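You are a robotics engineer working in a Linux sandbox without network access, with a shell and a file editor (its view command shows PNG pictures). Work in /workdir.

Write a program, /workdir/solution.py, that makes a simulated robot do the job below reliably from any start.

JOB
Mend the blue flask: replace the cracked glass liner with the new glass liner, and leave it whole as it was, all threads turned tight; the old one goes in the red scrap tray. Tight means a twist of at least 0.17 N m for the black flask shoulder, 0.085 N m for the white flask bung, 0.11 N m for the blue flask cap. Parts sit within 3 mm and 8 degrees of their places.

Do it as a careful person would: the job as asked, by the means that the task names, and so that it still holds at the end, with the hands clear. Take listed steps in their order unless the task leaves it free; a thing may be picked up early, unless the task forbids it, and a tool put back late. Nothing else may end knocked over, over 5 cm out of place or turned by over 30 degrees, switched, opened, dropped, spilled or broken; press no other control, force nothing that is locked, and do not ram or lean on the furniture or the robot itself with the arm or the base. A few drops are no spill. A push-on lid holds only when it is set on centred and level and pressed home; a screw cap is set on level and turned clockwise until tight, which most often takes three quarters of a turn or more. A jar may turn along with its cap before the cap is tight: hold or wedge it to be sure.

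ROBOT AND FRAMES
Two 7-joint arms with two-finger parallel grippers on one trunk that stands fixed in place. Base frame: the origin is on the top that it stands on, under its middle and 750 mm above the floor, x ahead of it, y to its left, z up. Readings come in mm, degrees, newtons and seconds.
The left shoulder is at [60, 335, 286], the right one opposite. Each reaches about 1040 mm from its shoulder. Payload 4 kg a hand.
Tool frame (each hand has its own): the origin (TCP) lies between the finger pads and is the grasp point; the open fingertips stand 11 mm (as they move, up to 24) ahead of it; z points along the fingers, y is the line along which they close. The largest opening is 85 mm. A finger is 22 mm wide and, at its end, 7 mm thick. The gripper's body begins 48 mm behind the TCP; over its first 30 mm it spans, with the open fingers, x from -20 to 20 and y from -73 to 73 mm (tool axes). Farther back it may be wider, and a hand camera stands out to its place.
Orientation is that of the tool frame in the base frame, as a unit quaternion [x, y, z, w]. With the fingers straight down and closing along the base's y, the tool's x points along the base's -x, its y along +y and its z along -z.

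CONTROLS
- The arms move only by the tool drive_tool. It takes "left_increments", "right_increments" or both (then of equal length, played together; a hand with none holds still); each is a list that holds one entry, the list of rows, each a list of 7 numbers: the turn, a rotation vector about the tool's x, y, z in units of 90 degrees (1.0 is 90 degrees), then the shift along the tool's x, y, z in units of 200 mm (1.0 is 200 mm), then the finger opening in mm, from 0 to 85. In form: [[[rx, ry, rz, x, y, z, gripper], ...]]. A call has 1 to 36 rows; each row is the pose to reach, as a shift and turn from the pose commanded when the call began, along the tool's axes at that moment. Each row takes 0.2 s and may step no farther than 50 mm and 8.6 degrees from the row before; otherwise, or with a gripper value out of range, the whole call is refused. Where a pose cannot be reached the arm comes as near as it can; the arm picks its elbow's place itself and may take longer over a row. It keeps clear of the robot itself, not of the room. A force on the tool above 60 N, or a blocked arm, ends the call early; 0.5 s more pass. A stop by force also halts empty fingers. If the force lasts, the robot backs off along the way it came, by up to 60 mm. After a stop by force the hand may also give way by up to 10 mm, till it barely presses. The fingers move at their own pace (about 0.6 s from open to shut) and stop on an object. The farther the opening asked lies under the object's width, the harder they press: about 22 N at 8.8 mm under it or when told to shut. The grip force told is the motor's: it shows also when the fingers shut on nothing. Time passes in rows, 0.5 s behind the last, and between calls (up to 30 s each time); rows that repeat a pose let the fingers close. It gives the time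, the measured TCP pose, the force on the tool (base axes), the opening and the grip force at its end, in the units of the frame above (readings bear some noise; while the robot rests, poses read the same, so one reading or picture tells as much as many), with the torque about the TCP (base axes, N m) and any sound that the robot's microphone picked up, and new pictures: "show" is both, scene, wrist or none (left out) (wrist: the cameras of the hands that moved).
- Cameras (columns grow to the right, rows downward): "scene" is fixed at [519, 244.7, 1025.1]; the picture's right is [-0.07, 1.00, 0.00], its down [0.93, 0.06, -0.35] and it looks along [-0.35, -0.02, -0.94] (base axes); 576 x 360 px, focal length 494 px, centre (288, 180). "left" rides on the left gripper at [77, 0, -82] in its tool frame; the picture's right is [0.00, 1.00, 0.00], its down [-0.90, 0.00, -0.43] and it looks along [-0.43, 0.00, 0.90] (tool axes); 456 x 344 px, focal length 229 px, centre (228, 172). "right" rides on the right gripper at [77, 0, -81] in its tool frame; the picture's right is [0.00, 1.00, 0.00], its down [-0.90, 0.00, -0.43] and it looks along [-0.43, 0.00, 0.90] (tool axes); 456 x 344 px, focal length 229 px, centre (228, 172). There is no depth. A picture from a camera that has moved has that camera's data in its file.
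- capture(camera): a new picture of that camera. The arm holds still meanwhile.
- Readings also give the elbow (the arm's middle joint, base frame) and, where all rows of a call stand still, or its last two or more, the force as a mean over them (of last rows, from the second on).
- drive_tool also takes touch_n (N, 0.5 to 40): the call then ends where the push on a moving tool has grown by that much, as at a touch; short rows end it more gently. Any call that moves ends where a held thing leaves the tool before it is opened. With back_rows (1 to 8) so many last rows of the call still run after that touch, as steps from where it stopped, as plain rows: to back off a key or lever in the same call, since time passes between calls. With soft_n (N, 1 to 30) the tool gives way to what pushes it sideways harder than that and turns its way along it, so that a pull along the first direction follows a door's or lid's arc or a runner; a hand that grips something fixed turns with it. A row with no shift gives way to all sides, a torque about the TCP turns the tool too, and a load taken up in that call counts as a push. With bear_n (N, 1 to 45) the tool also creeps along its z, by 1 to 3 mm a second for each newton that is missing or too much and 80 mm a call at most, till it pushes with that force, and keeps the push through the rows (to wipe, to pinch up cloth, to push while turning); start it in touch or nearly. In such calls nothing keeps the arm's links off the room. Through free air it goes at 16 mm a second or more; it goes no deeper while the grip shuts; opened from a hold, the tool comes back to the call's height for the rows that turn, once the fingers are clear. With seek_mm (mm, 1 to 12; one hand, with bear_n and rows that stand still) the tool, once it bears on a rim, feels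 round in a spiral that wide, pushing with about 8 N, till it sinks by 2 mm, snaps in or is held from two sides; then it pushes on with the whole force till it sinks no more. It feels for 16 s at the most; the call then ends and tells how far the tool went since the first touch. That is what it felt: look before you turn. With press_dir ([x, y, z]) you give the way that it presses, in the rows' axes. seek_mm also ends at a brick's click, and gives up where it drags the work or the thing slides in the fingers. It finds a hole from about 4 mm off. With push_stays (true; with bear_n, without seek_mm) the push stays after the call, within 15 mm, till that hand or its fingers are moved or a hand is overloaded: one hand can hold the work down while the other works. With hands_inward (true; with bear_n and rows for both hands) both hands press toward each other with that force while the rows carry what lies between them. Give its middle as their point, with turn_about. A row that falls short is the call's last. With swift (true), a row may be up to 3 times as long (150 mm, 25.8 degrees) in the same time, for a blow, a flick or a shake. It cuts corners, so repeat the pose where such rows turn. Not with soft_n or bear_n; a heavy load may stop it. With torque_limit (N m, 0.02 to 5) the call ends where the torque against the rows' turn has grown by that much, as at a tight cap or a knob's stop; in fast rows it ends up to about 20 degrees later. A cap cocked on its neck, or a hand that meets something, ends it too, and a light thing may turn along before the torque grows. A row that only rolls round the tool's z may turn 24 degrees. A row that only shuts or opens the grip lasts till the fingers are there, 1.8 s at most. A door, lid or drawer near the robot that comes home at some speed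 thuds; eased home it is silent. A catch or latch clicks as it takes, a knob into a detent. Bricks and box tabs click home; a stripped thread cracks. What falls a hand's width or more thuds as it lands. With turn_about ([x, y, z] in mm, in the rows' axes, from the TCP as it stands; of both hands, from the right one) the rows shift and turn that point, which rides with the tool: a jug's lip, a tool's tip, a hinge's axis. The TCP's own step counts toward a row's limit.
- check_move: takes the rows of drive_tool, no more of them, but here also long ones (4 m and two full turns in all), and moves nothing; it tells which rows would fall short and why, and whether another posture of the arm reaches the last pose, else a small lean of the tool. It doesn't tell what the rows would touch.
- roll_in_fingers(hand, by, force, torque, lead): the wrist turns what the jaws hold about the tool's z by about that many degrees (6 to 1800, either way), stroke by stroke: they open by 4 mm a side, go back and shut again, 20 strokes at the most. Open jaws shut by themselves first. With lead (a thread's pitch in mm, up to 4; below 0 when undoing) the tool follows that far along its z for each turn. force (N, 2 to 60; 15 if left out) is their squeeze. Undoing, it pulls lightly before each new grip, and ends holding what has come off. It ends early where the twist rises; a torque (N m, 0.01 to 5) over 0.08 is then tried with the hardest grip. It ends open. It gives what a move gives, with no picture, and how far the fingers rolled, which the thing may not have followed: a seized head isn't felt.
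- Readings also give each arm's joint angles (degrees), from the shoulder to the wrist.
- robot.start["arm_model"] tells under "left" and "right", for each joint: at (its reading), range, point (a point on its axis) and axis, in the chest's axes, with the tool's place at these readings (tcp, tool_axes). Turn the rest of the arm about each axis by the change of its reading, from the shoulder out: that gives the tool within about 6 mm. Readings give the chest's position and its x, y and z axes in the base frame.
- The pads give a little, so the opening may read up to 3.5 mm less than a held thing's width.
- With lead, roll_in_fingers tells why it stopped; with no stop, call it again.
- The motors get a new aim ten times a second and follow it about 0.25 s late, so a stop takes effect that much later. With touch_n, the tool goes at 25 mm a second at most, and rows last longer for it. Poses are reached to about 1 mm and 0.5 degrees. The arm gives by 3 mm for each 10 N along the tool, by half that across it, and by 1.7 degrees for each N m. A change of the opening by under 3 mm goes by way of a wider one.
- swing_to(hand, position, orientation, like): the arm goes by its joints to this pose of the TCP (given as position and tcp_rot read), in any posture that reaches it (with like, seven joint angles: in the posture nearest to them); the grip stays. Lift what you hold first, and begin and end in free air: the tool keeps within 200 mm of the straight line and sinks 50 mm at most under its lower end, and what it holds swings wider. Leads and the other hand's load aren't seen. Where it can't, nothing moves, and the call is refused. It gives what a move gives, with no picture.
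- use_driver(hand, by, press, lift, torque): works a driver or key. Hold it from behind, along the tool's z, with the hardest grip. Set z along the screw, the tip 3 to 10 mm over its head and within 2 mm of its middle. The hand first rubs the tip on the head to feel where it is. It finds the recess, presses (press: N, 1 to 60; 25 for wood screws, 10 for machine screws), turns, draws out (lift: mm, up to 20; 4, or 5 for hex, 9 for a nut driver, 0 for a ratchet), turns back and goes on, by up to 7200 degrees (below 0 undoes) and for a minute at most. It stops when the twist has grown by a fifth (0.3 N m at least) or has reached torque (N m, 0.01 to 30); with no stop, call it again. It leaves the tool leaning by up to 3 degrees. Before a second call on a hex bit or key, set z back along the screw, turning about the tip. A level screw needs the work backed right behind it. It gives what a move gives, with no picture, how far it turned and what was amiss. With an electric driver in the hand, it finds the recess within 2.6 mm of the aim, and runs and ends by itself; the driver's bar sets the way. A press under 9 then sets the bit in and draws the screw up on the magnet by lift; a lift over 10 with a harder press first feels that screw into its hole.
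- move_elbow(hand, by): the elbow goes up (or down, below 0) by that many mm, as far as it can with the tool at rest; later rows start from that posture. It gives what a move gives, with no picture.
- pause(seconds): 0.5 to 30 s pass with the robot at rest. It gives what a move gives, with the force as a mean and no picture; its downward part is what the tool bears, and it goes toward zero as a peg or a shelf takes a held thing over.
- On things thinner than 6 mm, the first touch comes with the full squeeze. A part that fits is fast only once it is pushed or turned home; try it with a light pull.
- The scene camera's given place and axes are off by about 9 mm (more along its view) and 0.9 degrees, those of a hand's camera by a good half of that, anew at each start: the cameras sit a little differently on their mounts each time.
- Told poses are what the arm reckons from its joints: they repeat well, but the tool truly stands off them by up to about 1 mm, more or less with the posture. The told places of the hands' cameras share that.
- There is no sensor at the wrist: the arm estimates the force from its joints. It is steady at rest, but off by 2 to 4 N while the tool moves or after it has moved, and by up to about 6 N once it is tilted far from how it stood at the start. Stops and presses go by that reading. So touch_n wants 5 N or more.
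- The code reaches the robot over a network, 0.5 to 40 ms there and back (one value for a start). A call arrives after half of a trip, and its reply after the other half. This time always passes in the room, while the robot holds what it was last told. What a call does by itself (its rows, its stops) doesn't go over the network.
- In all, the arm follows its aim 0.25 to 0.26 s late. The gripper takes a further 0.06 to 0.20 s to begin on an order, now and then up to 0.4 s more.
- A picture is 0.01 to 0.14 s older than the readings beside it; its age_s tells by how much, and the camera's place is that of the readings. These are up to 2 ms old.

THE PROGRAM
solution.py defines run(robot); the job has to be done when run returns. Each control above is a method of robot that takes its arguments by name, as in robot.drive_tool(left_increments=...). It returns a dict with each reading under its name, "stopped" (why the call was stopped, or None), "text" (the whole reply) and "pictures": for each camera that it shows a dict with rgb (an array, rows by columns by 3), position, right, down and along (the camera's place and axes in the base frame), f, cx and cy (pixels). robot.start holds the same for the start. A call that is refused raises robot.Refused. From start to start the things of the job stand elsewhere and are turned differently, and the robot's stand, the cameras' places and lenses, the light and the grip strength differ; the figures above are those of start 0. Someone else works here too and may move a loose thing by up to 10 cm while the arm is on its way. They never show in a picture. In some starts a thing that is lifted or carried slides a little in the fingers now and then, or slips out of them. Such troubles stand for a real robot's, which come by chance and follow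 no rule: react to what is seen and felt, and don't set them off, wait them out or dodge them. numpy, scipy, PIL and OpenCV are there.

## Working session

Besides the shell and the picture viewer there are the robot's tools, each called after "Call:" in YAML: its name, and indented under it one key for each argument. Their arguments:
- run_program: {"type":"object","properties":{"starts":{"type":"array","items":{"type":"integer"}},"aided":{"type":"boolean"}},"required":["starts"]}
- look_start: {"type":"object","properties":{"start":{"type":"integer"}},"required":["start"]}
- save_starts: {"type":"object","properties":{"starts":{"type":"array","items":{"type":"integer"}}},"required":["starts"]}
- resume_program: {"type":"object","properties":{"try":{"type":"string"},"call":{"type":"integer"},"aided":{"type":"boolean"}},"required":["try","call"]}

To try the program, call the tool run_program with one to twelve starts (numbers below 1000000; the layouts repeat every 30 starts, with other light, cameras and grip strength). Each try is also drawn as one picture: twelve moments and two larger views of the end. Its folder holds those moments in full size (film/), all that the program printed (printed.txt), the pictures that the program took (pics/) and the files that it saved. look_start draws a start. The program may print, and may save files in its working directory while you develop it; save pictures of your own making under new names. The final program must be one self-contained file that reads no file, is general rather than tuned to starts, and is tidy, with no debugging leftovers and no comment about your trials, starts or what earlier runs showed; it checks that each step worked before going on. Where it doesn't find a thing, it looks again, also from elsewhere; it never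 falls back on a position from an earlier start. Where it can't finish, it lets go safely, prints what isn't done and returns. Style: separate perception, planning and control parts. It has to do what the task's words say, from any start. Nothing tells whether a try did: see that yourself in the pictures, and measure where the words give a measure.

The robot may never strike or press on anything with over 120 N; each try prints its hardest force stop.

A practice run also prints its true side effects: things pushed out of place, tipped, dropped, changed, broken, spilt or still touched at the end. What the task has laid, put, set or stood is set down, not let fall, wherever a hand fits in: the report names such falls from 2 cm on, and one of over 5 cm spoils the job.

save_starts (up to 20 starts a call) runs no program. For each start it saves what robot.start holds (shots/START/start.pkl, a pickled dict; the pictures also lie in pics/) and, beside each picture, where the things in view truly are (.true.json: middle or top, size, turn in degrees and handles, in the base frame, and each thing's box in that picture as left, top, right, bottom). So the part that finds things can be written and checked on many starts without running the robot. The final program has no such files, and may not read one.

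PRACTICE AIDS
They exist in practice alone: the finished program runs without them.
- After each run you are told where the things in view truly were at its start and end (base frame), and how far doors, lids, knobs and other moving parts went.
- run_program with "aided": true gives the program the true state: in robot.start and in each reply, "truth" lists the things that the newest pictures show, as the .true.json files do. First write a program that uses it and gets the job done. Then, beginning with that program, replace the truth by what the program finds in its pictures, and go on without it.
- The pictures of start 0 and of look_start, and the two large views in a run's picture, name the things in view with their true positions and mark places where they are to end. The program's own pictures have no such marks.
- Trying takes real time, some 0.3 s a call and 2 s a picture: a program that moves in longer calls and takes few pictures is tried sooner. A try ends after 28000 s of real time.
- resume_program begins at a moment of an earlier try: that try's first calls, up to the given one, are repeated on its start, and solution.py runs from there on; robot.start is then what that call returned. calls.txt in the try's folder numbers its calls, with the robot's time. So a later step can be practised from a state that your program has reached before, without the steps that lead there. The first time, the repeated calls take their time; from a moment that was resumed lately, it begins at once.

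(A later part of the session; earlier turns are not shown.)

```bash
cd /workdir; cat tools/log.py; cat tools/q.sh; cat tools/s.sh; cat tools/off.py; cat tools/mkres.py; ls runs | tail -15
```

```text
_print = print
_logf = open('log.txt', 'w', buffering=1)
def print(*a):
    _print(*a, file=_logf)
    if str(a[0]).startswith(('Looking', 'Stopped', 'The flask')): _print(*a)


_call = Link.call
_n = [0]
def _tr(r):
    out = []
    for t in r.get('truth') or []:
        if 'centre' in t and any(k in t['name'] for k in ('liner','ring','seal','flask cap','shoulder','case','bung','scrap')):
            w = t['name'].split(); k = w[0] if w[-1] in ('liner', 'ring', 'seal') else w[-1]
            out.append(f"{k}:{[int(v) for v in t['centre']]}y{t['yaw']:.0f}t{t['tilt']}".replace(' ', ''))
    return ' '.join(out)
def logged(self, name, **kw):
    r = _call(self, name, **kw); _n[0] += 1
    if name == 'capture':
        print(f"#{_n[0]} look {kw['camera']} {_tr(r)}"); return r
    side = kw.get('hand') or ('left' if 'left_increments' in kw else 'right')
    n = len(kw.get(side+'_increments',[[]])[0])
    opts = {k: v for k, v in kw.items() if 'increments' not in k and k != 'hand'}
    A = Rotation.from_quat(r[side+'_tcp_rot']).as_matrix()
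    keys = ('time','left_','right_','chest','pictures','stopped')
    extra = ' | '.join(l[:110] for l in r['text'].splitlines() if not l.startswith(keys) and 'joints allow' not in l)
    print(f"#{_n[0]} [{r['time']:.1f}] {name[:5] if name!='drive_tool' else ''}{side[0]} n={n} {opts or ''} p={r[side+'_position']} yaw={bearing(A[:,1])-90:.0f} tilt={math.degrees(math.acos(min(1,-A[2,2]))):.1f} F={r[side+'_wrist_force']} w={r[side+'_grip_width']} {'STOP '+r['stopped'].split('): ')[-1][:40] if r['stopped'] else ''} {extra}")
    return r
Link.call = logged
import pickle as _pk
def _save(job, k):
    sc = job.scout
    st = dict(things={n: [tuple(p) for p in g] for n, g in job.planner.things.items()}, clutter=job.planner.clutter.astype(np.float32),
              axis=sc.flask_axis, job={a: v for a, v in vars(job).items() if a not in ('link', 'planner', 'scout')},
              hands={s: dict(err=h.lens.error, opening=h.opening, at_rest=h.at_rest, aim=h.aim, pose=tuple(h.pose)) for s, h in sc.hands.items()}, call=_n[0])
    _pk.dump(st, open(f'state{k}.pkl', 'wb'))
_steps = Job.steps
FIRST = 0
def _steps_logged(job):
    def wrap(k, name, f):
        def g():
            _save(job, k); print('STEP', k, name, 'after call', _n[0]); return f()
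        return g
    return [(name, wrap(k, name, f)) for k, (name, f) in enumerate(_steps(job))][FIRST:]
Job.steps = _steps_logged
#!/bin/sh
# q.sh run start : log with only the wanted truths (env K = regex of names to keep)
python - "$1" "$2" "${3:-0}" "${4:-99999}" <<'P'
import re,sys,os
keep=os.environ.get('K','green|cracked|case'); n=0
for l in open(f'/workdir/runs/{sys.argv[1]}_start{sys.argv[2]}/log.txt'):
    l=l.rstrip()
    if l.startswith('#'): n=int(l.split()[0][1:])
    if not int(sys.argv[3])<=n<=int(sys.argv[4]): continue
    if ' look ' in l: w=l.split(); l=' '.join(w[:3]+[x for x in w[3:] if re.match(keep,x)])
    l=re.sub(r'STOP the force on the tool changed by as much','TOUCH',l); l=re.sub(r' tilt=0\.\d','',l); l=l.replace("{'touch_n': ","t").replace("{'bear_n': ","b").replace('.0}','').replace(', ',',')
    print(re.sub(r'  +',' ',l)[:int(os.environ.get('W',170))])
P
#!/bin/sh
# s.sh run start... : summary
r=$1; shift
for s in "$@"; do echo "== $s"; grep "DBG\|STEP\|Looking\|Stopped\|mended\|RESULT\|leant\|out of reach" /workdir/runs/${r}_start$s/log.txt | sed 's/DBG //; s/Perch(middle=array//; s/\([0-9]\.[0-9]\)[0-9]*/\1/g; s/  */ /g; s/STEP \([0-9]*\) .* after call /S\1@/; s/row [0-9]* of [0-9]*//' | cut -c1-${W:-110} | tr '\n' ';' | sed 's/;S\([0-9]\)/\nS\1/g'; echo; done
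"""offline helpers"""
import json,glob,pickle,re,sys,os
import numpy as np
from PIL import Image, ImageDraw
exec(''.join(open(f'/workdir/src/{n}').read() for n in ('a_base.py','b_perception.py','c_planning.py')))
def load(png, lens=None):
    d=json.load(open(png[:-4]+'.json')); d['rgb']=np.array(Image.open(png).convert('RGB'))
    v=View(d,lens); v.name=png; return v
def truth(s):
    T={}
    for f in glob.glob(f'/workdir/shots/{s%30}/pics/*.true.json'):
        for t in json.load(open(f))['things']: T[t['name']]=t
    return T
def txy(s,key):
    for n,t in truth(s).items():
        if key in n: return np.array(t.get('centre',t.get('top'))[:2])
def overlay(view, pts, scale=3, colour=(255,255,0), im=None):
    im=im or Image.fromarray(view.rgb.astype(np.uint8)).resize((view.rgb.shape[1]*scale,view.rgb.shape[0]*scale),Image.BICUBIC)
    d=ImageDraw.Draw(im)
    for u,v in (np.asarray(pts)+.5)*scale:
        if np.isfinite(u): d.ellipse((u-1,v-1,u+1,v+1),fill=colour)
    return im
def montage(ims,cols,out):
    w=max(i.width for i in ims); h=max(i.height for i in ims)
    M=Image.new('RGB',(w*cols,h*((len(ims)+cols-1)//cols)))
    for i,im in enumerate(ims): M.paste(im,((i%cols)*w,(i//cols)*h))
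    M.save(out)
"""mkres.py RUN START STEP : solution that goes on from a saved step; prints the call to resume from"""
import sys,pickle,base64,zlib,subprocess
run,start,k=sys.argv[1:4]
raw=open(f'/workdir/runs/{run}_start{start}/state{k}.pkl','rb').read()
subprocess.run(['/workdir/tools/mk.sh','tools/log.py'])
open('/workdir/solution.py','a').write(f'''
import base64 as _b, zlib as _z
_st = _pk.loads(_z.decompress(_b.b64decode({base64.b64encode(zlib.compress(raw))!r})))
FIRST = {k}; _n[0] = _st['call']
_init = Job.__init__
def _resumed(job, robot):
    _init(job, robot)
    job.planner.things = {{n: [Post(*p) for p in g] for n, g in _st['things'].items()}}
    job.planner.clutter = _st['clutter'].astype(float); job.scout.flask_axis = _st['axis']; vars(job).update(_st['job'])
    job.scout.map_clutter = lambda: None; job.scout.overview = [None]
    for s, d in _st['hands'].items():
        h = job.scout.hands[s]; h.lens.error, h.opening, h.at_rest, h.aim, h.pose = d['err'], d['opening'], d['at_rest'], d['aim'], Pose(*d['pose'])
Job.__init__ = _resumed
''' + (open(sys.argv[4]).read() if len(sys.argv)>4 else ''))
print('resume at call', pickle.loads(raw)['call'])
061_start58
062_start58
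063_start58
064_start32
064_start34
064_start35
064_start36
064_start37
064_start40
064_start47
064_start55
064_start56
064_start60
064_start61
064_start80
```

```bash
cd /workdir; W=260 tools/q.sh 064 60 205 240 | cut -c1-330
```

```text
#205 [406.8] l n=2 p=[178.5,352.6,251.2] yaw=-169 tilt=24.4 F=[1.3,1.0,1.0] w=33.2
#206 [408.0] l n=31 t7 p=[178.2,353.2,246.9] yaw=-169 tilt=24.3 F=[1.6,0.1,2.3] w=33.2 TOUCH
#207 [408.9] l n=2 p=[177.9,352.6,250.7] yaw=-169 tilt=23.8 F=[1.3,-1.2,-1.0] w=33.2
#208 [410.3] l n=36 t7 p=[178.7,352.5,247.1] yaw=-169 tilt=23.8 F=[1.6,-1.2,1.3] w=33.2 TOUCH
DBG insert [2. 1.1] 247.1 167.0
#209 [411.4] l n=3 p=[177.0,352.3,251.8] yaw=-169 tilt=23.8 F=[1.9,-1.1,0.0] w=33.2
#210 [412.3] l n=2 p=[175.3,353.4,251.8] yaw=-169 tilt=23.8 F=[2.4,-2.3,0.5] w=33.2
#211 [413.2] l n=2 p=[175.0,353.1,252.7] yaw=-169 tilt=24.2 F=[1.1,-1.4,0.7] w=33.2
#212 [414.1] l n=2 p=[176.2,354.1,251.9] yaw=-169 tilt=24.2 F=[1.9,-1.5,0.7] w=33.2
#213 [415.4] l n=32 t7 p=[176.9,354.0,246.9] yaw=-169 tilt=24.2 F=[1.3,-0.7,3.2] w=33.2 TOUCH
#214 [416.3] l n=2 p=[175.0,353.9,250.9] yaw=-169 tilt=23.7 F=[0.7,-1.1,1.3] w=33.2
#215 [417.8] l n=36 t7 p=[175.9,353.7,246.9] yaw=-169 tilt=23.5 F=[1.6,-0.7,1.8] w=33.2 TOUCH
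DBG insert [0. 2.3] 246.9 167.0
#216 [418.9] l n=3 p=[175.1,353.8,251.4] yaw=-169 tilt=24.2 F=[0.4,-0.6,-0.1] w=33.2
#217 [419.8] l n=2 p=[175.5,349.4,251.4] yaw=-169 tilt=24.2 F=[1.6,0.4,-0.2] w=33.2
#218 [426.4] l n=31 t7 p=[175.5,349.2,166.9] yaw=-169 tilt=24.0 F=[2.6,0.6,0.7] w=33.2 TOUCH
DBG insert [-0. -2.3] 166.9 167.0
#219 [427.5] l n=1 p=[175.5,348.3,166.9] yaw=-169 tilt=24.0 F=[1.3,-0.7,0.4] w=56.3
#220 [428.6] l n=3 p=[175.5,348.1,215.3] yaw=-169 tilt=23.9 F=[1.0,-1.4,1.6] w=56.3
STEP 6 put the buffer ring back after call 220
#221 [434.0] l n=24 p=[171.1,565.2,449.8] yaw=-115 F=[1.7,-1.1,1.4] w=56.3
#222 [435.1] r n=1 p=[169.7,-567.5,448.1] yaw=-245 F=[0.1,-1.0,2.2] w=15.0
#223 [442.7] r n=36 p=[175.2,281.9,251.0] yaw=-110 F=[-0.4,-0.4,3.7] w=15.0 right hand out of reach,approached as far as the arm can: row 34 (row 34: the arm would meet the other arm; s
#224 [443.6] r n=2 p=[175.3,281.5,251.4] yaw=-110 F=[0.0,-0.9,3.5] w=15.0
#225 [444.3] r n=3 p=[175.3,281.5,251.4] yaw=-110 F=[-0.4,-1.0,3.5] w=15.0 right hand out of reach,approached as far as the arm can: row 1 (row 1: the arm would meet the other arm; sho
#226 [445.0] r n=3 p=[175.3,281.5,251.4] yaw=-110 F=[-0.7,-1.2,3.8] w=15.0 right hand out of reach,approached as far as the arm can: row 1 (row 1: the arm would meet the other arm; sho
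#227 [445.7] r n=3 p=[175.3,281.5,251.4] yaw=-110 F=[-0.9,-1.1,3.8] w=15.0 right hand out of reach,approached as far as the arm can: row 1 (row 1: the arm would meet the other arm; sho
#228 [446.4] r n=3 p=[175.3,281.5,251.4] yaw=-110 F=[-0.6,-0.9,3.5] w=15.0 right hand out of reach,approached as far as the arm can: row 1 (row 1: the arm would meet the other arm; sho
#229 [447.1] r n=3 p=[175.3,281.5,251.4] yaw=-110 F=[-0.8,-1.1,3.6] w=15.0 right hand out of reach,approached as far as the arm can: row 1 (row 1: the arm would meet the other arm; sho
#230 [448.4] r n=1 p=[181.5,279.5,248.2] yaw=-110 F=[6.5,-3.5,-2.0] w=79.1 the left upper arm leant on something,up to 8 N
#231 [456.4] r n=36 p=[198.0,-515.9,443.9] yaw=-235 F=[0.4,0.4,1.7] w=80.8 the left upper arm leant on something,up to 8 N
#232 [457.8] r n=4 p=[171.8,-565.5,450.6] yaw=-245 F=[0.2,-0.2,2.5] w=80.8
Stopped: the right hand does not get to [176. 353. 235.]. Not done: put the buffer ring back; put the upper rings back; put the top back; screw the shoulder tight; make sure that the cap is tight.
```

```bash
cd /workdir; ls runs/064_start60 runs/064_start60/pics | head -80; sed -n 218,226p runs/064_start60/calls.txt | cut -c1-400; grep -n "swing" runs/064_start*/log.txt | cut -c1-260 | head -40
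```

```text
runs/064_start60:
calls.txt
film
film.png
log.txt
pics
printed.txt
solution.py
state0.pkl
state1.pkl
state2.pkl
state3.pkl
state4.pkl
state5.pkl
state6.pkl

runs/064_start60/pics:
000_left.json
000_left.png
000_right.json
000_right.png
000_scene.json
000_scene.png
006_scene.json
006_scene.png
010_left.json
010_left.png
013_left.json
013_left.png
016_left.json
016_left.png
018_left.json
018_left.png
021_left.json
021_left.png
024_left.json
024_left.png
031_right.json
031_right.png
034_right.json
034_right.png
036_right.json
036_right.png
039_right.json
039_right.png
041_right.json
041_right.png
044_right.json
044_right.png
116_right.json
116_right.png
136_right.json
136_right.png
139_right.json
139_right.png
141_right.json
141_right.png
170_left.json
170_left.png
176_left.json
176_left.png
179_left.json
179_left.png
181_left.json
181_left.png
184_left.json
184_left.png
186_left.json
186_left.png
218 426.4 s drive_tool
219 427.5 s drive_tool
220 428.6 s drive_tool
221 434.0 s drive_tool
222 435.1 s drive_tool
223 442.7 s drive_tool
224 443.6 s drive_tool
225 444.3 s drive_tool
226 445.0 s drive_tool
runs/064_start32/log.txt:19:#18 [58.0] swingr n=0 {'position': [170.1, -565.6, 450.1], 'orientation': [0.842, -0.539, 0.0, -0.001], 'like': [-7.0, -12.0, 44.0, 88.0, 9.0, 101.0, -13.0]} p=[170.0, -565.2, 450.5] yaw=-245 tilt=0.1 F=[-0.1, -0.3, 1.0] w=85.1  hea
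runs/064_start34/log.txt:386:#341 [707.4] swingr n=0 {'position': [167.3, -566.0, 445.8], 'orientation': [0.843, -0.538, -0.001, -0.002], 'like': [-7.0, -12.0, 44.0, 88.0, 9.0, 101.0, -13.0]} p=[167.6, -566.5, 445.8] yaw=-245 tilt=0.3 F=[-0.2, 0.1, 3.1] w=80.0
runs/064_start35/log.txt:3:#2 [8.1] swingr n=0 {'position': [169.5, -565.5, 450.3], 'orientation': [0.843, -0.538, -0.001, 0.0], 'like': [-7.0, -12.0, 44.0, 88.0, 9.0, 101.0, -13.0]} p=[169.6, -565.7, 450.3] yaw=-245 tilt=0.0 F=[-0.4, -0.2, -0.8] w=85.1  
runs/064_start36/log.txt:550:#483 [1028.1] swingl n=0 {'position': [168.6, 567.2, 448.6], 'orientation': [0.844, 0.537, 0.0, 0.003], 'like': [-7.0, -12.0, 44.0, 88.0, 9.0, 101.0, -13.0]} p=[168.4, 567.1, 448.5] yaw=-115 tilt=0.4 F=[-0.5, -0.4, 0.5] w=80.1  
runs/064_start40/log.txt:37:#35 [116.4] swingl n=0 {'position': [170.2, 565.5, 449.5], 'orientation': [0.844, 0.536, 0.001, 0.001], 'like': [-7.0, -12.0, 44.0, 88.0, 9.0, 101.0, -13.0]} p=[170.2, 565.3, 449.5] yaw=-115 tilt=0.2 F=[3.0, -1.9, -0.5] w=85.1  
runs/064_start40/log.txt:457:#400 [772.2] swingr n=0 {'position': [170.1, -565.8, 450.5], 'orientation': [0.843, -0.537, 0.0, 0.001], 'like': [-7.0, -12.0, 44.0, 88.0, 9.0, 101.0, -13.0]} p=[170.1, -565.4, 450.8] yaw=-245 tilt=0.5 F=[0.4, -1.5, -0.4] w=80.4  
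runs/064_start55/log.txt:190:#170 [397.8] swingr n=0 {'position': [167.4, -567.1, 448.6], 'orientation': [0.842, -0.54, -0.001, -0.002], 'like': [-7.0, -12.0, 44.0, 88.0, 9.0, 101.0, -13.0]} p=[167.1, -567.6, 448.8] yaw=-245 tilt=0.4 F=[-1.5, -0.1, -2.2] w=56.
runs/064_start56/log.txt:3:#2 [8.9] swingl n=0 {'position': [170.2, 565.4, 449.7], 'orientation': [0.844, 0.537, 0.0, 0.0], 'like': [-7.0, -12.0, 44.0, 88.0, 9.0, 101.0, -13.0]} p=[170.6, 565.7, 449.8] yaw=-115 tilt=0.1 F=[-1.2, -0.7, 0.2] w=85.0  
runs/064_start60/log.txt:20:#19 [58.7] swingl n=0 {'position': [170.3, 565.7, 450.1], 'orientation': [0.843, 0.538, -0.001, 0.0], 'like': [-7.0, -12.0, 44.0, 88.0, 9.0, 101.0, -13.0]} p=[170.1, 565.5, 450.0] yaw=-115 tilt=0.3 F=[1.6, -0.2, 1.6] w=85.0  
runs/064_start60/log.txt:144:#130 [288.9] swingr n=0 {'position': [169.9, -567.6, 447.9], 'orientation': [0.843, -0.538, -0.001, -0.001], 'like': [-7.0, -12.0, 44.0, 88.0, 9.0, 101.0, -13.0]} p=[169.8, -567.6, 448.1] yaw=-245 tilt=0.1 F=[-0.3, -0.6, 2.5] w=56.
runs/064_start61/log.txt:3:#2 [8.1] swingl n=0 {'position': [169.9, 565.9, 449.9], 'orientation': [0.843, 0.537, -0.001, 0.001], 'like': [-7.0, -12.0, 44.0, 88.0, 9.0, 101.0, -13.0]} p=[170.1, 566.5, 449.9] yaw=-115 tilt=0.1 F=[-1.0, 0.0, 1.5] w=85.1  
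runs/064_start61/log.txt:394:#346 [747.4] swingl n=0 {'position': [170.1, 565.1, 450.9], 'orientation': [0.842, 0.539, 0.002, 0.001], 'like': [-7.0, -12.0, 44.0, 88.0, 9.0, 101.0, -13.0]} p=[170.0, 565.2, 451.2] yaw=-115 tilt=0.0 F=[0.4, 0.2, 1.2] w=80.6  
runs/064_start80/log.txt:168:#152 [345.1] swingl n=0 {'position': [166.9, 565.6, 450.1], 'orientation': [0.842, 0.539, 0.001, 0.0], 'like': [-7.0, -12.0, 44.0, 88.0, 9.0, 101.0, -13.0]} p=[167.0, 565.8, 450.1] yaw=-115 tilt=0.1 F=[-1.2, -0.1, -0.7] w=56.5  
runs/064_start80/log.txt:203:#184 [423.0] swingr n=0 {'position': [170.0, -565.8, 449.7], 'orientation': [0.845, -0.535, 0.0, 0.001], 'like': [-7.0, -12.0, 44.0, 88.0, 9.0, 101.0, -13.0]} p=[169.8, -565.5, 449.3] yaw=-245 tilt=0.1 F=[-0.4, -1.4, -0.4] w=56.5  
```

```bash
cd /workdir; cat tools/kin.py; grep -h "out of reach" runs/06[0-4]_*/log.txt | sed 's/.*out of reach/out of reach/' | cut -c1-150 | sed 's/row [0-9]*/row N/g' | sort | uniq -c | sort -rn | head -20; grep -c "out of reach" runs/064_*/log.txt; grep -h "leant" runs/064_*/log.txt | cut -c1-200
```

```text
import numpy as np, math
from scipy.spatial.transform import Rotation as Rot
class Chain:
    def __init__(s, start, hand):
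        m = start['arm_model'][hand]
        s.origin = np.array(start['chest position'], float)
        s.at = np.array(m['at'], float); s.range = np.array(m['range'], float)
        s.point = np.array(m['point'], float) + s.origin
        s.axis = np.array(m['axis'], float); s.axis /= np.linalg.norm(s.axis, axis=1)[:, None]
        s.tcp = np.array(m['tcp'], float) + s.origin
        s.tool = np.array(m['tool_axes'], float).T
    def fk(s, q):
        R = np.eye(3); t = np.zeros(3); P = []; A = []
        for i in range(7):
            P.append(R @ s.point[i] + t); A.append(R @ s.axis[i])
            Ri = Rot.from_rotvec(s.axis[i]*math.radians(q[i]-s.at[i])).as_matrix()
            t = t + R @ (s.point[i] - Ri @ s.point[i]); R = R @ Ri
        return R @ s.tcp + t, R @ s.tool, np.array(P), np.array(A)
     24 out of reach, approached as far as the arm can: row N (row N: the arm would meet the other arm; sho
     19 out of reach, approached as far as the arm can: row N (row N: the arm would meet the robot's body; s
      2 out of reach, approached as far as the arm can: row N | head pan, tilt: [12.0, 66.3]
      2 out of reach, approached as far as the arm can: row N (row N: the arm would meet the other arm; s
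runs/064_start32/log.txt:2
runs/064_start34/log.txt:0
runs/064_start35/log.txt:19
runs/064_start36/log.txt:0
runs/064_start37/log.txt:0
runs/064_start40/log.txt:0
runs/064_start47/log.txt:12
runs/064_start55/log.txt:0
runs/064_start56/log.txt:0
runs/064_start60/log.txt:6
runs/064_start61/log.txt:0
runs/064_start80/log.txt:0
#230 [448.4] r n=1  p=[181.5, 279.5, 248.2] yaw=-110 tilt=0.4 F=[6.5, -3.5, -2.0] w=79.1  the left upper arm leant on something, up to 8 N
#231 [456.4] r n=36  p=[198.0, -515.9, 443.9] yaw=-235 tilt=0.2 F=[0.4, 0.4, 1.7] w=80.8  the left upper arm leant on something, up to 8 N
```

```bash
cd /workdir; grep -n "STEP\|out of reach" runs/064_start35/log.txt | cut -c1-80 | head -14; n=$(grep "out of reach" runs/064_start35/log.txt | head -1 | cut -d' ' -f1 | tr -d '#'); K=lip W=250 tools/q.sh 064 35 $((n-22)) $((n+24))
```

```text
1:STEP 0 find the things after call 0
33:STEP 1 take the top off after call 31
92:STEP 2 take the upper rings off after call 86
105:STEP 3 take the buffer ring off after call 97
133:STEP 4 put the cracked liner in the scrap tray after call 119
146:STEP 5 put the new liner in after call 130
181:STEP 6 put the buffer ring back after call 161
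232:STEP 7 put the upper rings back after call 205
259:#230 [505.2] l n=31  p=[267.2, -106.9, 55.6] yaw=-15 tilt=0.3 F=[-0.4, 1.6, 
260:#231 [505.9] l n=16  p=[267.2, -106.9, 55.5] yaw=-15 tilt=0.3 F=[-0.5, 1.7, 
261:#232 [506.6] l n=16  p=[267.2, -106.9, 55.4] yaw=-15 tilt=0.3 F=[-0.6, 1.5, 
262:#233 [507.3] l n=16  p=[267.2, -106.9, 55.5] yaw=-15 tilt=0.3 F=[-0.5, 1.6, 
263:#234 [508.0] l n=16  p=[267.2, -106.9, 55.5] yaw=-15 tilt=0.3 F=[-0.6, 1.6, 
264:#235 [508.7] l n=16  p=[267.2, -106.9, 55.5] yaw=-15 tilt=0.3 F=[-0.1, 1.4, 
#208 look left
#209 [474.1] l n=27 p=[174.6,-201.0,234.8] yaw=-258 F=[0.5,0.2,1.3] w=56.1
#210 look left
#211 [480.0] l n=27 p=[175.0,-201.4,234.8] yaw=-128 F=[-0.8,0.8,0.5] w=56.1
#212 look left
DBG neck [ 175.24757107 -201.11916693]
#213 [480.9] l n=1 p=[175.0,-201.4,235.0] yaw=-128 F=[-0.5,0.6,0.7] w=56.1
#214 [485.2] l n=19 p=[265.4,-107.6,235.2] yaw=-114 F=[-1.4,-1.0,-1.1] w=56.1
#215 [486.1] l n=2 p=[265.4,-107.7,235.2] yaw=-114 F=[-1.7,-1.0,-1.6] w=56.1
#216 look left
#217 [487.9] l n=6 p=[265.9,-106.7,65.8] yaw=-114 F=[0.0,0.6,-0.7] w=56.1
#218 look left
DBG hover the pair of upper rings [ 267.3 -106.9] None
#219 [488.9] l n=2 p=[267.2,-106.4,56.2] yaw=-114 F=[0.0,1.1,-0.4] w=56.1
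#220 [490.8] l n=7 t7 p=[266.6,-106.0,24.0] yaw=-115 F=[-0.6,0.7,0.8] w=56.1
#221 [491.7] l n=2 p=[267.0,-106.9,23.9] yaw=-115 F=[-0.8,1.3,0.1] w=56.1
#222 [493.4] l n=1 p=[267.0,-106.9,23.8] yaw=-115 F=[-0.4,0.5,0.9] w=40.0
#223 [494.3] l n=1 p=[267.0,-106.9,23.8] yaw=-115 F=[-0.3,0.3,0.9] w=56.1
#224 [495.2] l n=2 p=[267.4,-106.9,56.3] yaw=-114 F=[-1.1,1.7,-0.3] w=56.1
#225 [498.6] l n=14 p=[267.2,-107.2,56.1] yaw=-15 F=[-0.2,0.5,-0.5] w=56.1
#226 [499.6] l n=2 p=[267.2,-107.2,56.2] yaw=-15 F=[0.2,1.4,0.2] w=56.1
#227 [501.5] l n=7 t7 p=[266.6,-107.2,23.8] yaw=-15 F=[-0.6,1.6,-0.4] w=56.1
#228 [503.1] l n=1 p=[266.4,-107.1,24.3] yaw=-15 F=[-0.1,1.6,-0.5] w=39.2
#229 [504.4] l n=4 p=[267.4,-106.9,54.7] yaw=-15 F=[-0.3,1.8,-1.9] w=39.2
#230 [505.2] l n=31 p=[267.2,-106.9,55.6] yaw=-15 F=[-0.4,1.6,-1.0] w=39.2 left hand out of reach,approached as far as the arm can: row 1 (row 1: the arm would meet the robot's body; s
#231 [505.9] l n=16 p=[267.2,-106.9,55.5] yaw=-15 F=[-0.5,1.7,-0.7] w=39.2 left hand out of reach,approached as far as the arm can: row 1 (row 1: the arm would meet the robot's body; s
#232 [506.6] l n=16 p=[267.2,-106.9,55.4] yaw=-15 F=[-0.6,1.5,-1.0] w=39.2 left hand out of reach,approached as far as the arm can: row 1 (row 1: the arm would meet the robot's body; s
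#233 [507.3] l n=16 p=[267.2,-106.9,55.5] yaw=-15 F=[-0.5,1.6,-1.0] w=39.2 left hand out of reach,approached as far as the arm can: row 1 (row 1: the arm would meet the robot's body; s
#234 [508.0] l n=16 p=[267.2,-106.9,55.5] yaw=-15 F=[-0.6,1.6,-1.0] w=39.2 left hand out of reach,approached as far as the arm can: row 1 (row 1: the arm would meet the robot's body; s
#235 [508.7] l n=16 p=[267.2,-106.9,55.5] yaw=-15 F=[-0.1,1.4,-1.0] w=39.2 left hand out of reach,approached as far as the arm can: row 1 (row 1: the arm would meet the robot's body; s
#236 [509.4] l n=19 p=[267.2,-106.9,55.5] yaw=-15 F=[-0.1,1.4,-0.9] w=39.2 left hand out of reach,approached as far as the arm can: row 1 (row 1: the arm would meet the robot's body; s
#237 [510.2] l n=6 p=[267.2,-106.9,55.5] yaw=-15 F=[-0.3,1.2,-0.8] w=39.2 left hand out of reach,approached as far as the arm can: row 1 (row 1: the arm would meet the robot's body; s
#238 [510.9] l n=6 p=[267.2,-106.9,55.5] yaw=-15 F=[-0.2,1.3,-0.6] w=39.2 left hand out of reach,approached as far as the arm can: row 1 (row 1: the arm would meet the robot's body; s
#239 [511.6] l n=6 p=[267.2,-106.9,55.5] yaw=-15 F=[-0.3,1.1,-0.4] w=39.2 left hand out of reach,approached as far as the arm can: row 1 (row 1: the arm would meet the robot's body; s
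#240 [512.3] l n=6 p=[267.2,-106.9,55.5] yaw=-15 F=[0.0,1.1,-0.3] w=39.2 left hand out of reach,approached as far as the arm can: row 1 (row 1: the arm would meet the robot's body; s
#241 [513.0] l n=6 p=[267.2,-106.9,55.5] yaw=-15 F=[-0.3,0.9,-0.4] w=39.2 left hand out of reach,approached as far as the arm can: row 1 (row 1: the arm would meet the robot's body; s
#242 [515.4] l n=8 t7 p=[266.5,-107.3,23.2] yaw=-15 F=[-0.3,0.4,1.0] w=39.2 TOUCH
#243 [516.3] l n=2 p=[267.6,-107.2,26.9] yaw=-15 F=[-0.5,0.5,-1.5] w=39.2
#244 [518.0] l n=5 t7 p=[267.6,-106.9,23.3] yaw=-15 F=[0.4,2.4,1.0] w=39.2 TOUCH
#245 [518.9] l n=1 p=[267.6,-106.9,23.2] yaw=-15 F=[0.7,1.8,0.4] w=56.3
#246 [519.6] l n=36 p=[267.9,-106.7,57.4] yaw=-15 F=[-0.2,1.9,-1.6] w=56.3 left hand out of reach,approached as far as the arm can: row 1 (row 1: the arm would meet the robot's body; s
#247 [520.3] l n=5 p=[267.8,-106.7,56.7] yaw=-15 F=[0.3,2.3,-1.7] w=56.3 left hand out of reach,approached as far as the arm can: row 1 (row 1: the arm would meet the robot's body; s
#248 [521.0] l n=21 p=[267.7,-106.8,56.7] yaw=-15 F=[0.7,2.0,-1.8] w=56.3 left hand out of reach,approached as far as the arm can: row 1 (row 1: the arm would meet the robot's body; s
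#249 [521.8] l n=21 p=[267.7,-106.8,56.8] yaw=-15 F=[1.0,1.9,-1.6] w=56.3 left hand out of reach,approached as far as the arm can: row 1 (row 1: the arm would meet the robot's body; s
#250 [522.5] l n=21 p=[267.7,-106.8,56.8] yaw=-15 F=[0.6,1.9,-1.3] w=56.3 left hand out of reach,approached as far as the arm can: row 1 (row 1: the arm would meet the robot's body; s
#251 [523.2] l n=21 p=[267.7,-106.8,56.8] yaw=-15 F=[0.8,1.8,-1.2] w=56.3 left hand out of reach,approached as far as the arm can: row 1 (row 1: the arm would meet the robot's body; s
#252 [523.9] l n=21 p=[267.7,-106.8,56.8] yaw=-15 F=[0.6,1.7,-0.6] w=56.3 left hand out of reach,approached as far as the arm can: row 1 (row 1: the arm would meet the robot's body; s
Stopped: the left hand does not get to [ 175. -201. 235.]. Not done: put the upper rings back; put the top back; screw the shoulder tight; make sure that the cap is tight.
```

View /workdir/runs/064_start35/film.png

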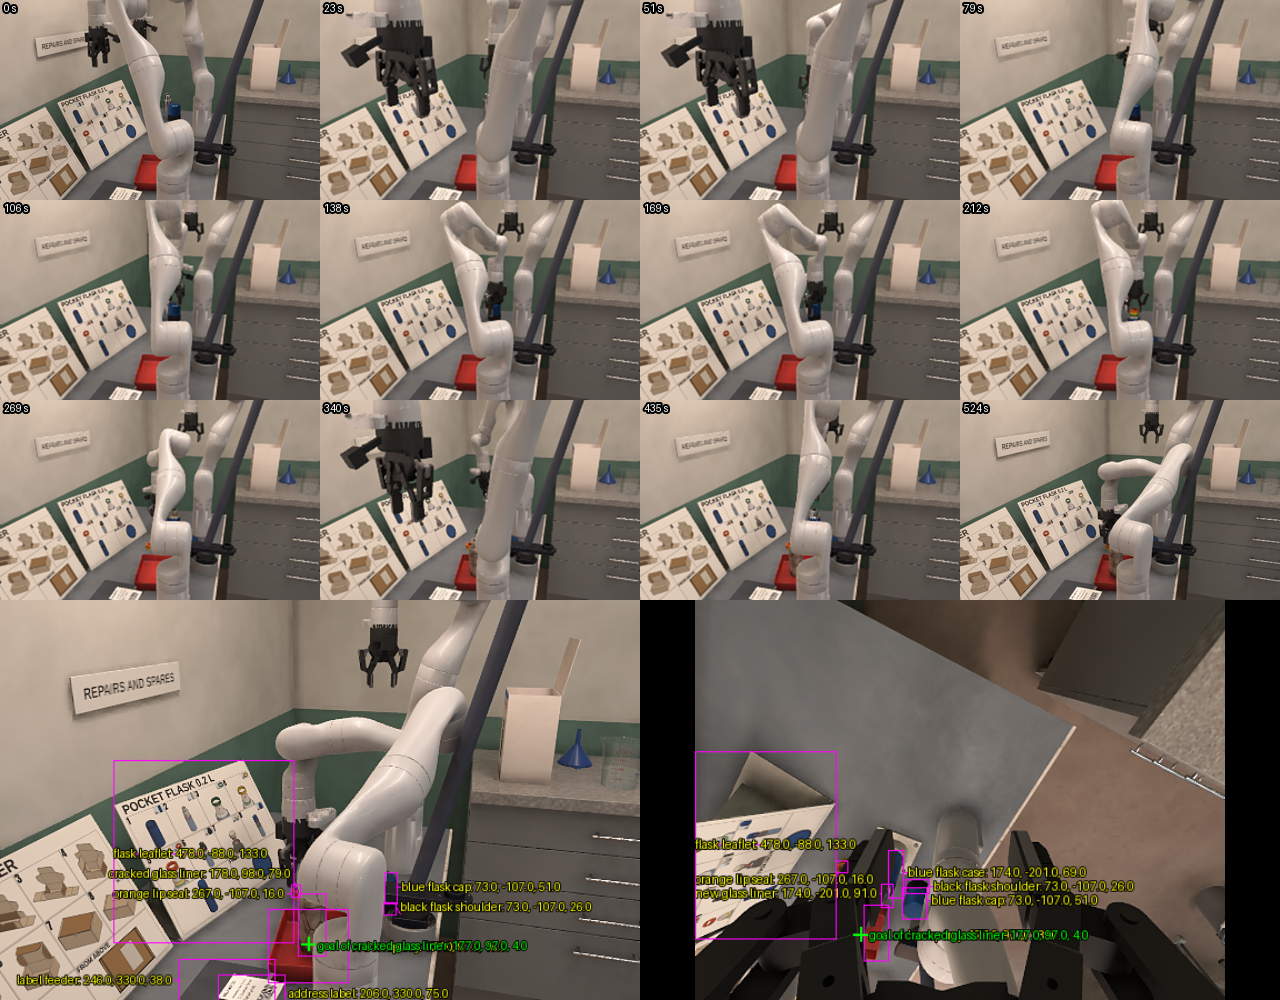

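```bash
cd /workdir; n=$(grep "out of reach" runs/064_start47/log.txt | head -1 | cut -d' ' -f1 | tr -d '#'); K=lip W=250 tools/q.sh 064 47 $((n-6)) $((n+24)); K=lip W=200 tools/q.sh 064 47 0 40;  grep "out of reach" runs/064_start32/log.txt | cut -c1-250
```

```text
#93 [219.4] r n=2 p=[175.2,351.4,176.6] yaw=-170 F=[-1.1,-1.8,-2.2] w=79.9
#94 [221.0] r n=1 p=[175.2,351.3,176.7] yaw=-170 F=[-0.4,-1.7,-2.4] w=58.8
#95 [221.7] r n=1 p=[175.2,351.4,176.7] yaw=-170 F=[-0.1,-1.6,-2.7] w=58.8
#96 [224.2] r n=10 p=[175.4,351.6,225.9] yaw=-170 tilt=1.4 F=[0.2,-1.3,-3.1] w=58.8
#97 [225.5] r n=3 p=[175.3,351.6,300.4] yaw=-170 tilt=7.7 F=[1.2,-2.1,-3.0] w=58.8
#98 look right
#99 [229.8] r n=25 p=[117.5,211.8,257.2] yaw=-156 F=[1.3,-2.3,-2.5] w=58.8 right hand out of reach,approached as far as the arm can: row 18 (row 18: the arm would meet the other arm; s
#100 [230.5] r n=6 p=[117.6,211.5,256.5] yaw=-156 F=[0.8,-2.3,-1.2] w=58.8 right hand out of reach,approached as far as the arm can: row 1 (row 1: the arm would meet the other arm; sho
#101 [231.2] r n=6 p=[117.6,211.5,256.5] yaw=-156 F=[0.5,-2.5,-1.1] w=58.8 right hand out of reach,approached as far as the arm can: row 1 (row 1: the arm would meet the other arm; sho
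#102 [231.9] r n=6 p=[117.6,211.5,256.5] yaw=-156 F=[0.9,-2.5,-1.3] w=58.8 right hand out of reach,approached as far as the arm can: row 1 (row 1: the arm would meet the other arm; sho
#103 [232.6] r n=6 p=[117.6,211.5,256.5] yaw=-156 F=[1.1,-2.9,-1.5] w=58.8 right hand out of reach,approached as far as the arm can: row 1 (row 1: the arm would meet the other arm; sho
#104 [233.3] r n=6 p=[117.6,211.5,256.5] yaw=-156 F=[0.8,-3.2,-1.7] w=58.8 right hand out of reach,approached as far as the arm can: row 1 (row 1: the arm would meet the other arm; sho
#105 [234.0] r n=2 p=[117.7,211.5,256.5] yaw=-156 F=[1.0,-2.9,-1.7] w=58.8 right hand out of reach,approached as far as the arm can: row 1 (row 1: the arm would meet the other arm; sho
#106 [234.7] r n=2 p=[117.6,211.5,256.5] yaw=-156 F=[1.2,-3.0,-2.0] w=58.8 right hand out of reach,approached as far as the arm can: row 1 (row 1: the arm would meet the other arm; sho
#107 [235.4] r n=2 p=[117.7,211.5,256.5] yaw=-156 F=[0.9,-3.1,-2.0] w=58.8 right hand out of reach,approached as far as the arm can: row 1 (row 1: the arm would meet the other arm; sho
#108 [236.1] r n=2 p=[117.6,211.5,256.5] yaw=-156 F=[0.8,-3.2,-2.3] w=58.8 right hand out of reach,approached as far as the arm can: row 1 (row 1: the arm would meet the other arm; sho
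#109 [236.8] r n=2 p=[117.6,211.5,256.5] yaw=-156 F=[0.9,-3.0,-1.9] w=58.8 right hand out of reach,approached as far as the arm can: row 1 (row 1: the arm would meet the other arm; sho
#110 [237.5] r n=2 p=[117.6,211.5,256.5] yaw=-156 F=[0.5,-2.9,-2.1] w=58.8 right hand out of reach,approached as far as the arm can: row 1 (row 1: the arm would meet the other arm; sho
#111 [242.6] r n=22 p=[61.5,192.2,105.6] yaw=-150 F=[0.3,-1.5,-2.3] w=58.8
#112 [246.1] r n=15 t7 p=[61.2,192.9,52.2] yaw=-150 F=[2.5,-2.5,3.8] w=58.8
DBG set down the flask's top None 52.0
#113 [247.7] r n=1 p=[61.2,192.8,52.1] yaw=-150 F=[1.5,-1.4,-0.8] w=79.9
#114 [249.3] r n=6 p=[61.2,192.0,239.9] yaw=-150 F=[1.3,-2.1,-0.7] w=79.9
#115 [250.2] r n=2 p=[62.2,192.6,234.2] yaw=-150 F=[2.8,-2.4,-1.3] w=79.9
#116 [250.9] r n=1 p=[62.4,192.5,233.9] yaw=-150 F=[2.6,-2.3,-1.4] w=79.9
#117 [258.8] r n=36 p=[172.2,-565.4,449.2] yaw=-245 F=[0.1,-1.5,-1.9] w=79.9
#118 [259.6] r n=1 p=[172.3,-565.2,449.1] yaw=-245 F=[0.5,-1.8,-2.1] w=79.9
#119 [261.8] move_r n=0 {'by': 48.68096979591246} p=[172.4,-565.3,449.2] yaw=-245 F=[0.6,-1.0,-2.8] w=79.9
Stopped: the right hand does not get to [ 62. 192. 102.]. Not done: take the top off; take the upper rings off; take the buffer ring off; put the cracked liner in the scrap tray; put the new liner in; put the buffer ring back; put the upper rings bac
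STEP 0 find the things after call 0
#1 [5.7] l n=26 p=[169.8,565.6,450.5] yaw=-115 F=[0.1,-0.8,-0.5] w=85.3
#2 [11.8] r n=28 p=[270.9,-421.5,447.1] yaw=-166 F=[0.6,-1.9,-0.7] w=85.3
#3 [15.2] r n=14 p=[170.5,-566.2,449.7] yaw=-245 F=[0.4,-0.4,-1.1] w=85.3
#4 look scene
#5 [22.1] l n=31 p=[175.7,365.1,338.0] yaw=75 F=[0.2,-1.3,0.4] w=85.3
#6 [23.4] l n=4 p=[175.6,350.7,329.8] yaw=60 F=[-1.3,-1.2,-1.0] w=85.3
#7 look left
#8 [29.3] l n=27 p=[175.9,350.6,329.7] yaw=-170 F=[-0.2,-1.2,-0.3] w=85.3
#9 look left
#10 [35.2] l n=27 p=[176.1,350.5,329.6] yaw=-40 F=[1.3,-1.3,0.3] w=85.3
#11 look left
#12 [40.1] l n=21 p=[174.3,351.0,235.2] yaw=-120 F=[-0.6,-0.9,0.3] w=85.3
#13 look left
#14 [45.3] l n=23 p=[174.3,350.9,235.3] yaw=-170 F=[0.3,-1.3,0.9] w=85.3
#15 look left
#16 [50.5] l n=23 p=[174.2,351.3,235.4] yaw=-220 F=[0.2,-1.7,0.4] w=85.3
#17 look left
#18 [56.6] l n=27 p=[169.5,566.1,450.3] yaw=-115 F=[-0.2,-1.5,0.0] w=85.3
#19 [64.4] r n=36 p=[174.7,350.6,330.0] yaw=-220 tilt=10.0 F=[0.8,-2.0,-1.2] w=85.3
#20 [65.1] r n=1 p=[174.7,350.6,330.1] yaw=-220 tilt=10.1 F=[0.9,-2.1,-1.1] w=85.3
#21 look right
#22 [69.8] r n=19 p=[174.5,350.9,330.0] yaw=-169 tilt=10.0 F=[0.8,-0.8,-1.3] w=85.3
#23 look right
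#24 [74.5] r n=19 p=[174.9,350.5,330.0] yaw=-119 tilt=10.0 F=[-0.1,-1.0,-1.8] w=85.3
#25 look right
#26 [79.3] r n=19 p=[174.7,352.1,235.2] yaw=-119 tilt=2.5 F=[-0.3,-2.0,-1.6] w=85.3
#27 look right
#28 [84.6] r n=23 p=[174.8,352.3,234.4] yaw=-169 tilt=2.5 F=[1.4,-0.9,-2.5] w=85.3
#29 look right
#30 [90.0] r n=23 p=[174.3,351.9,235.3] yaw=-219 tilt=2.3 F=[0.9,-1.8,-1.7] w=85.3
#31 look right
#32 [101.0] r n=29 p=[272.6,-181.1,419.8] yaw=-265 F=[1.3,-0.6,-0.9] w=85.3
#33 look right
#34 [108.2] r n=25 p=[198.9,-123.8,419.8] yaw=-100 F=[2.4,-2.2,-1.5] w=85.3
#35 [112.3] r n=18 p=[149.3,-85.5,419.6] yaw=10 F=[-0.2,-2.0,-0.8] w=85.3
#36 look right
STEP 1 take the top off after call 36
#37 [114.2] r n=1 p=[149.3,-85.6,419.7] yaw=10 F=[-0.2,-1.9,-1.0] w=79.9
#38 [119.7] r n=24 p=[151.2,-54.9,406.3] yaw=-157 F=[-0.2,-1.7,-1.7] w=80.4
#39 [126.0] r n=29 p=[174.4,351.8,235.5] yaw=-215 tilt=2.6 F=[-0.4,-1.8,-3.4] w=80.4
#40 [126.9] r n=2 p=[175.3,351.8,214.3] yaw=-215 F=[-0.2,-2.1,-0.5] w=79.9
#97 [240.0] move_r n=0 {'by': 129.42660437259917} p=[175.5, -100.9, 329.7] yaw=-117 tilt=0.1 F=[0.9, -0.9, 0.9] w=80.5  right hand out of reach, approached as far as the arm can: row 1 | head pan, tilt: [12.0, 66.3]
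#100 [248.2] move_r n=0 {'by': 130.56343111419437} p=[175.4, -100.9, 329.9] yaw=-247 tilt=0.2 F=[1.6, -0.9, -1.2] w=80.5  right hand out of reach, approached as far as the arm can: row 1 | head pan, tilt: [12.0, 66.3]
```

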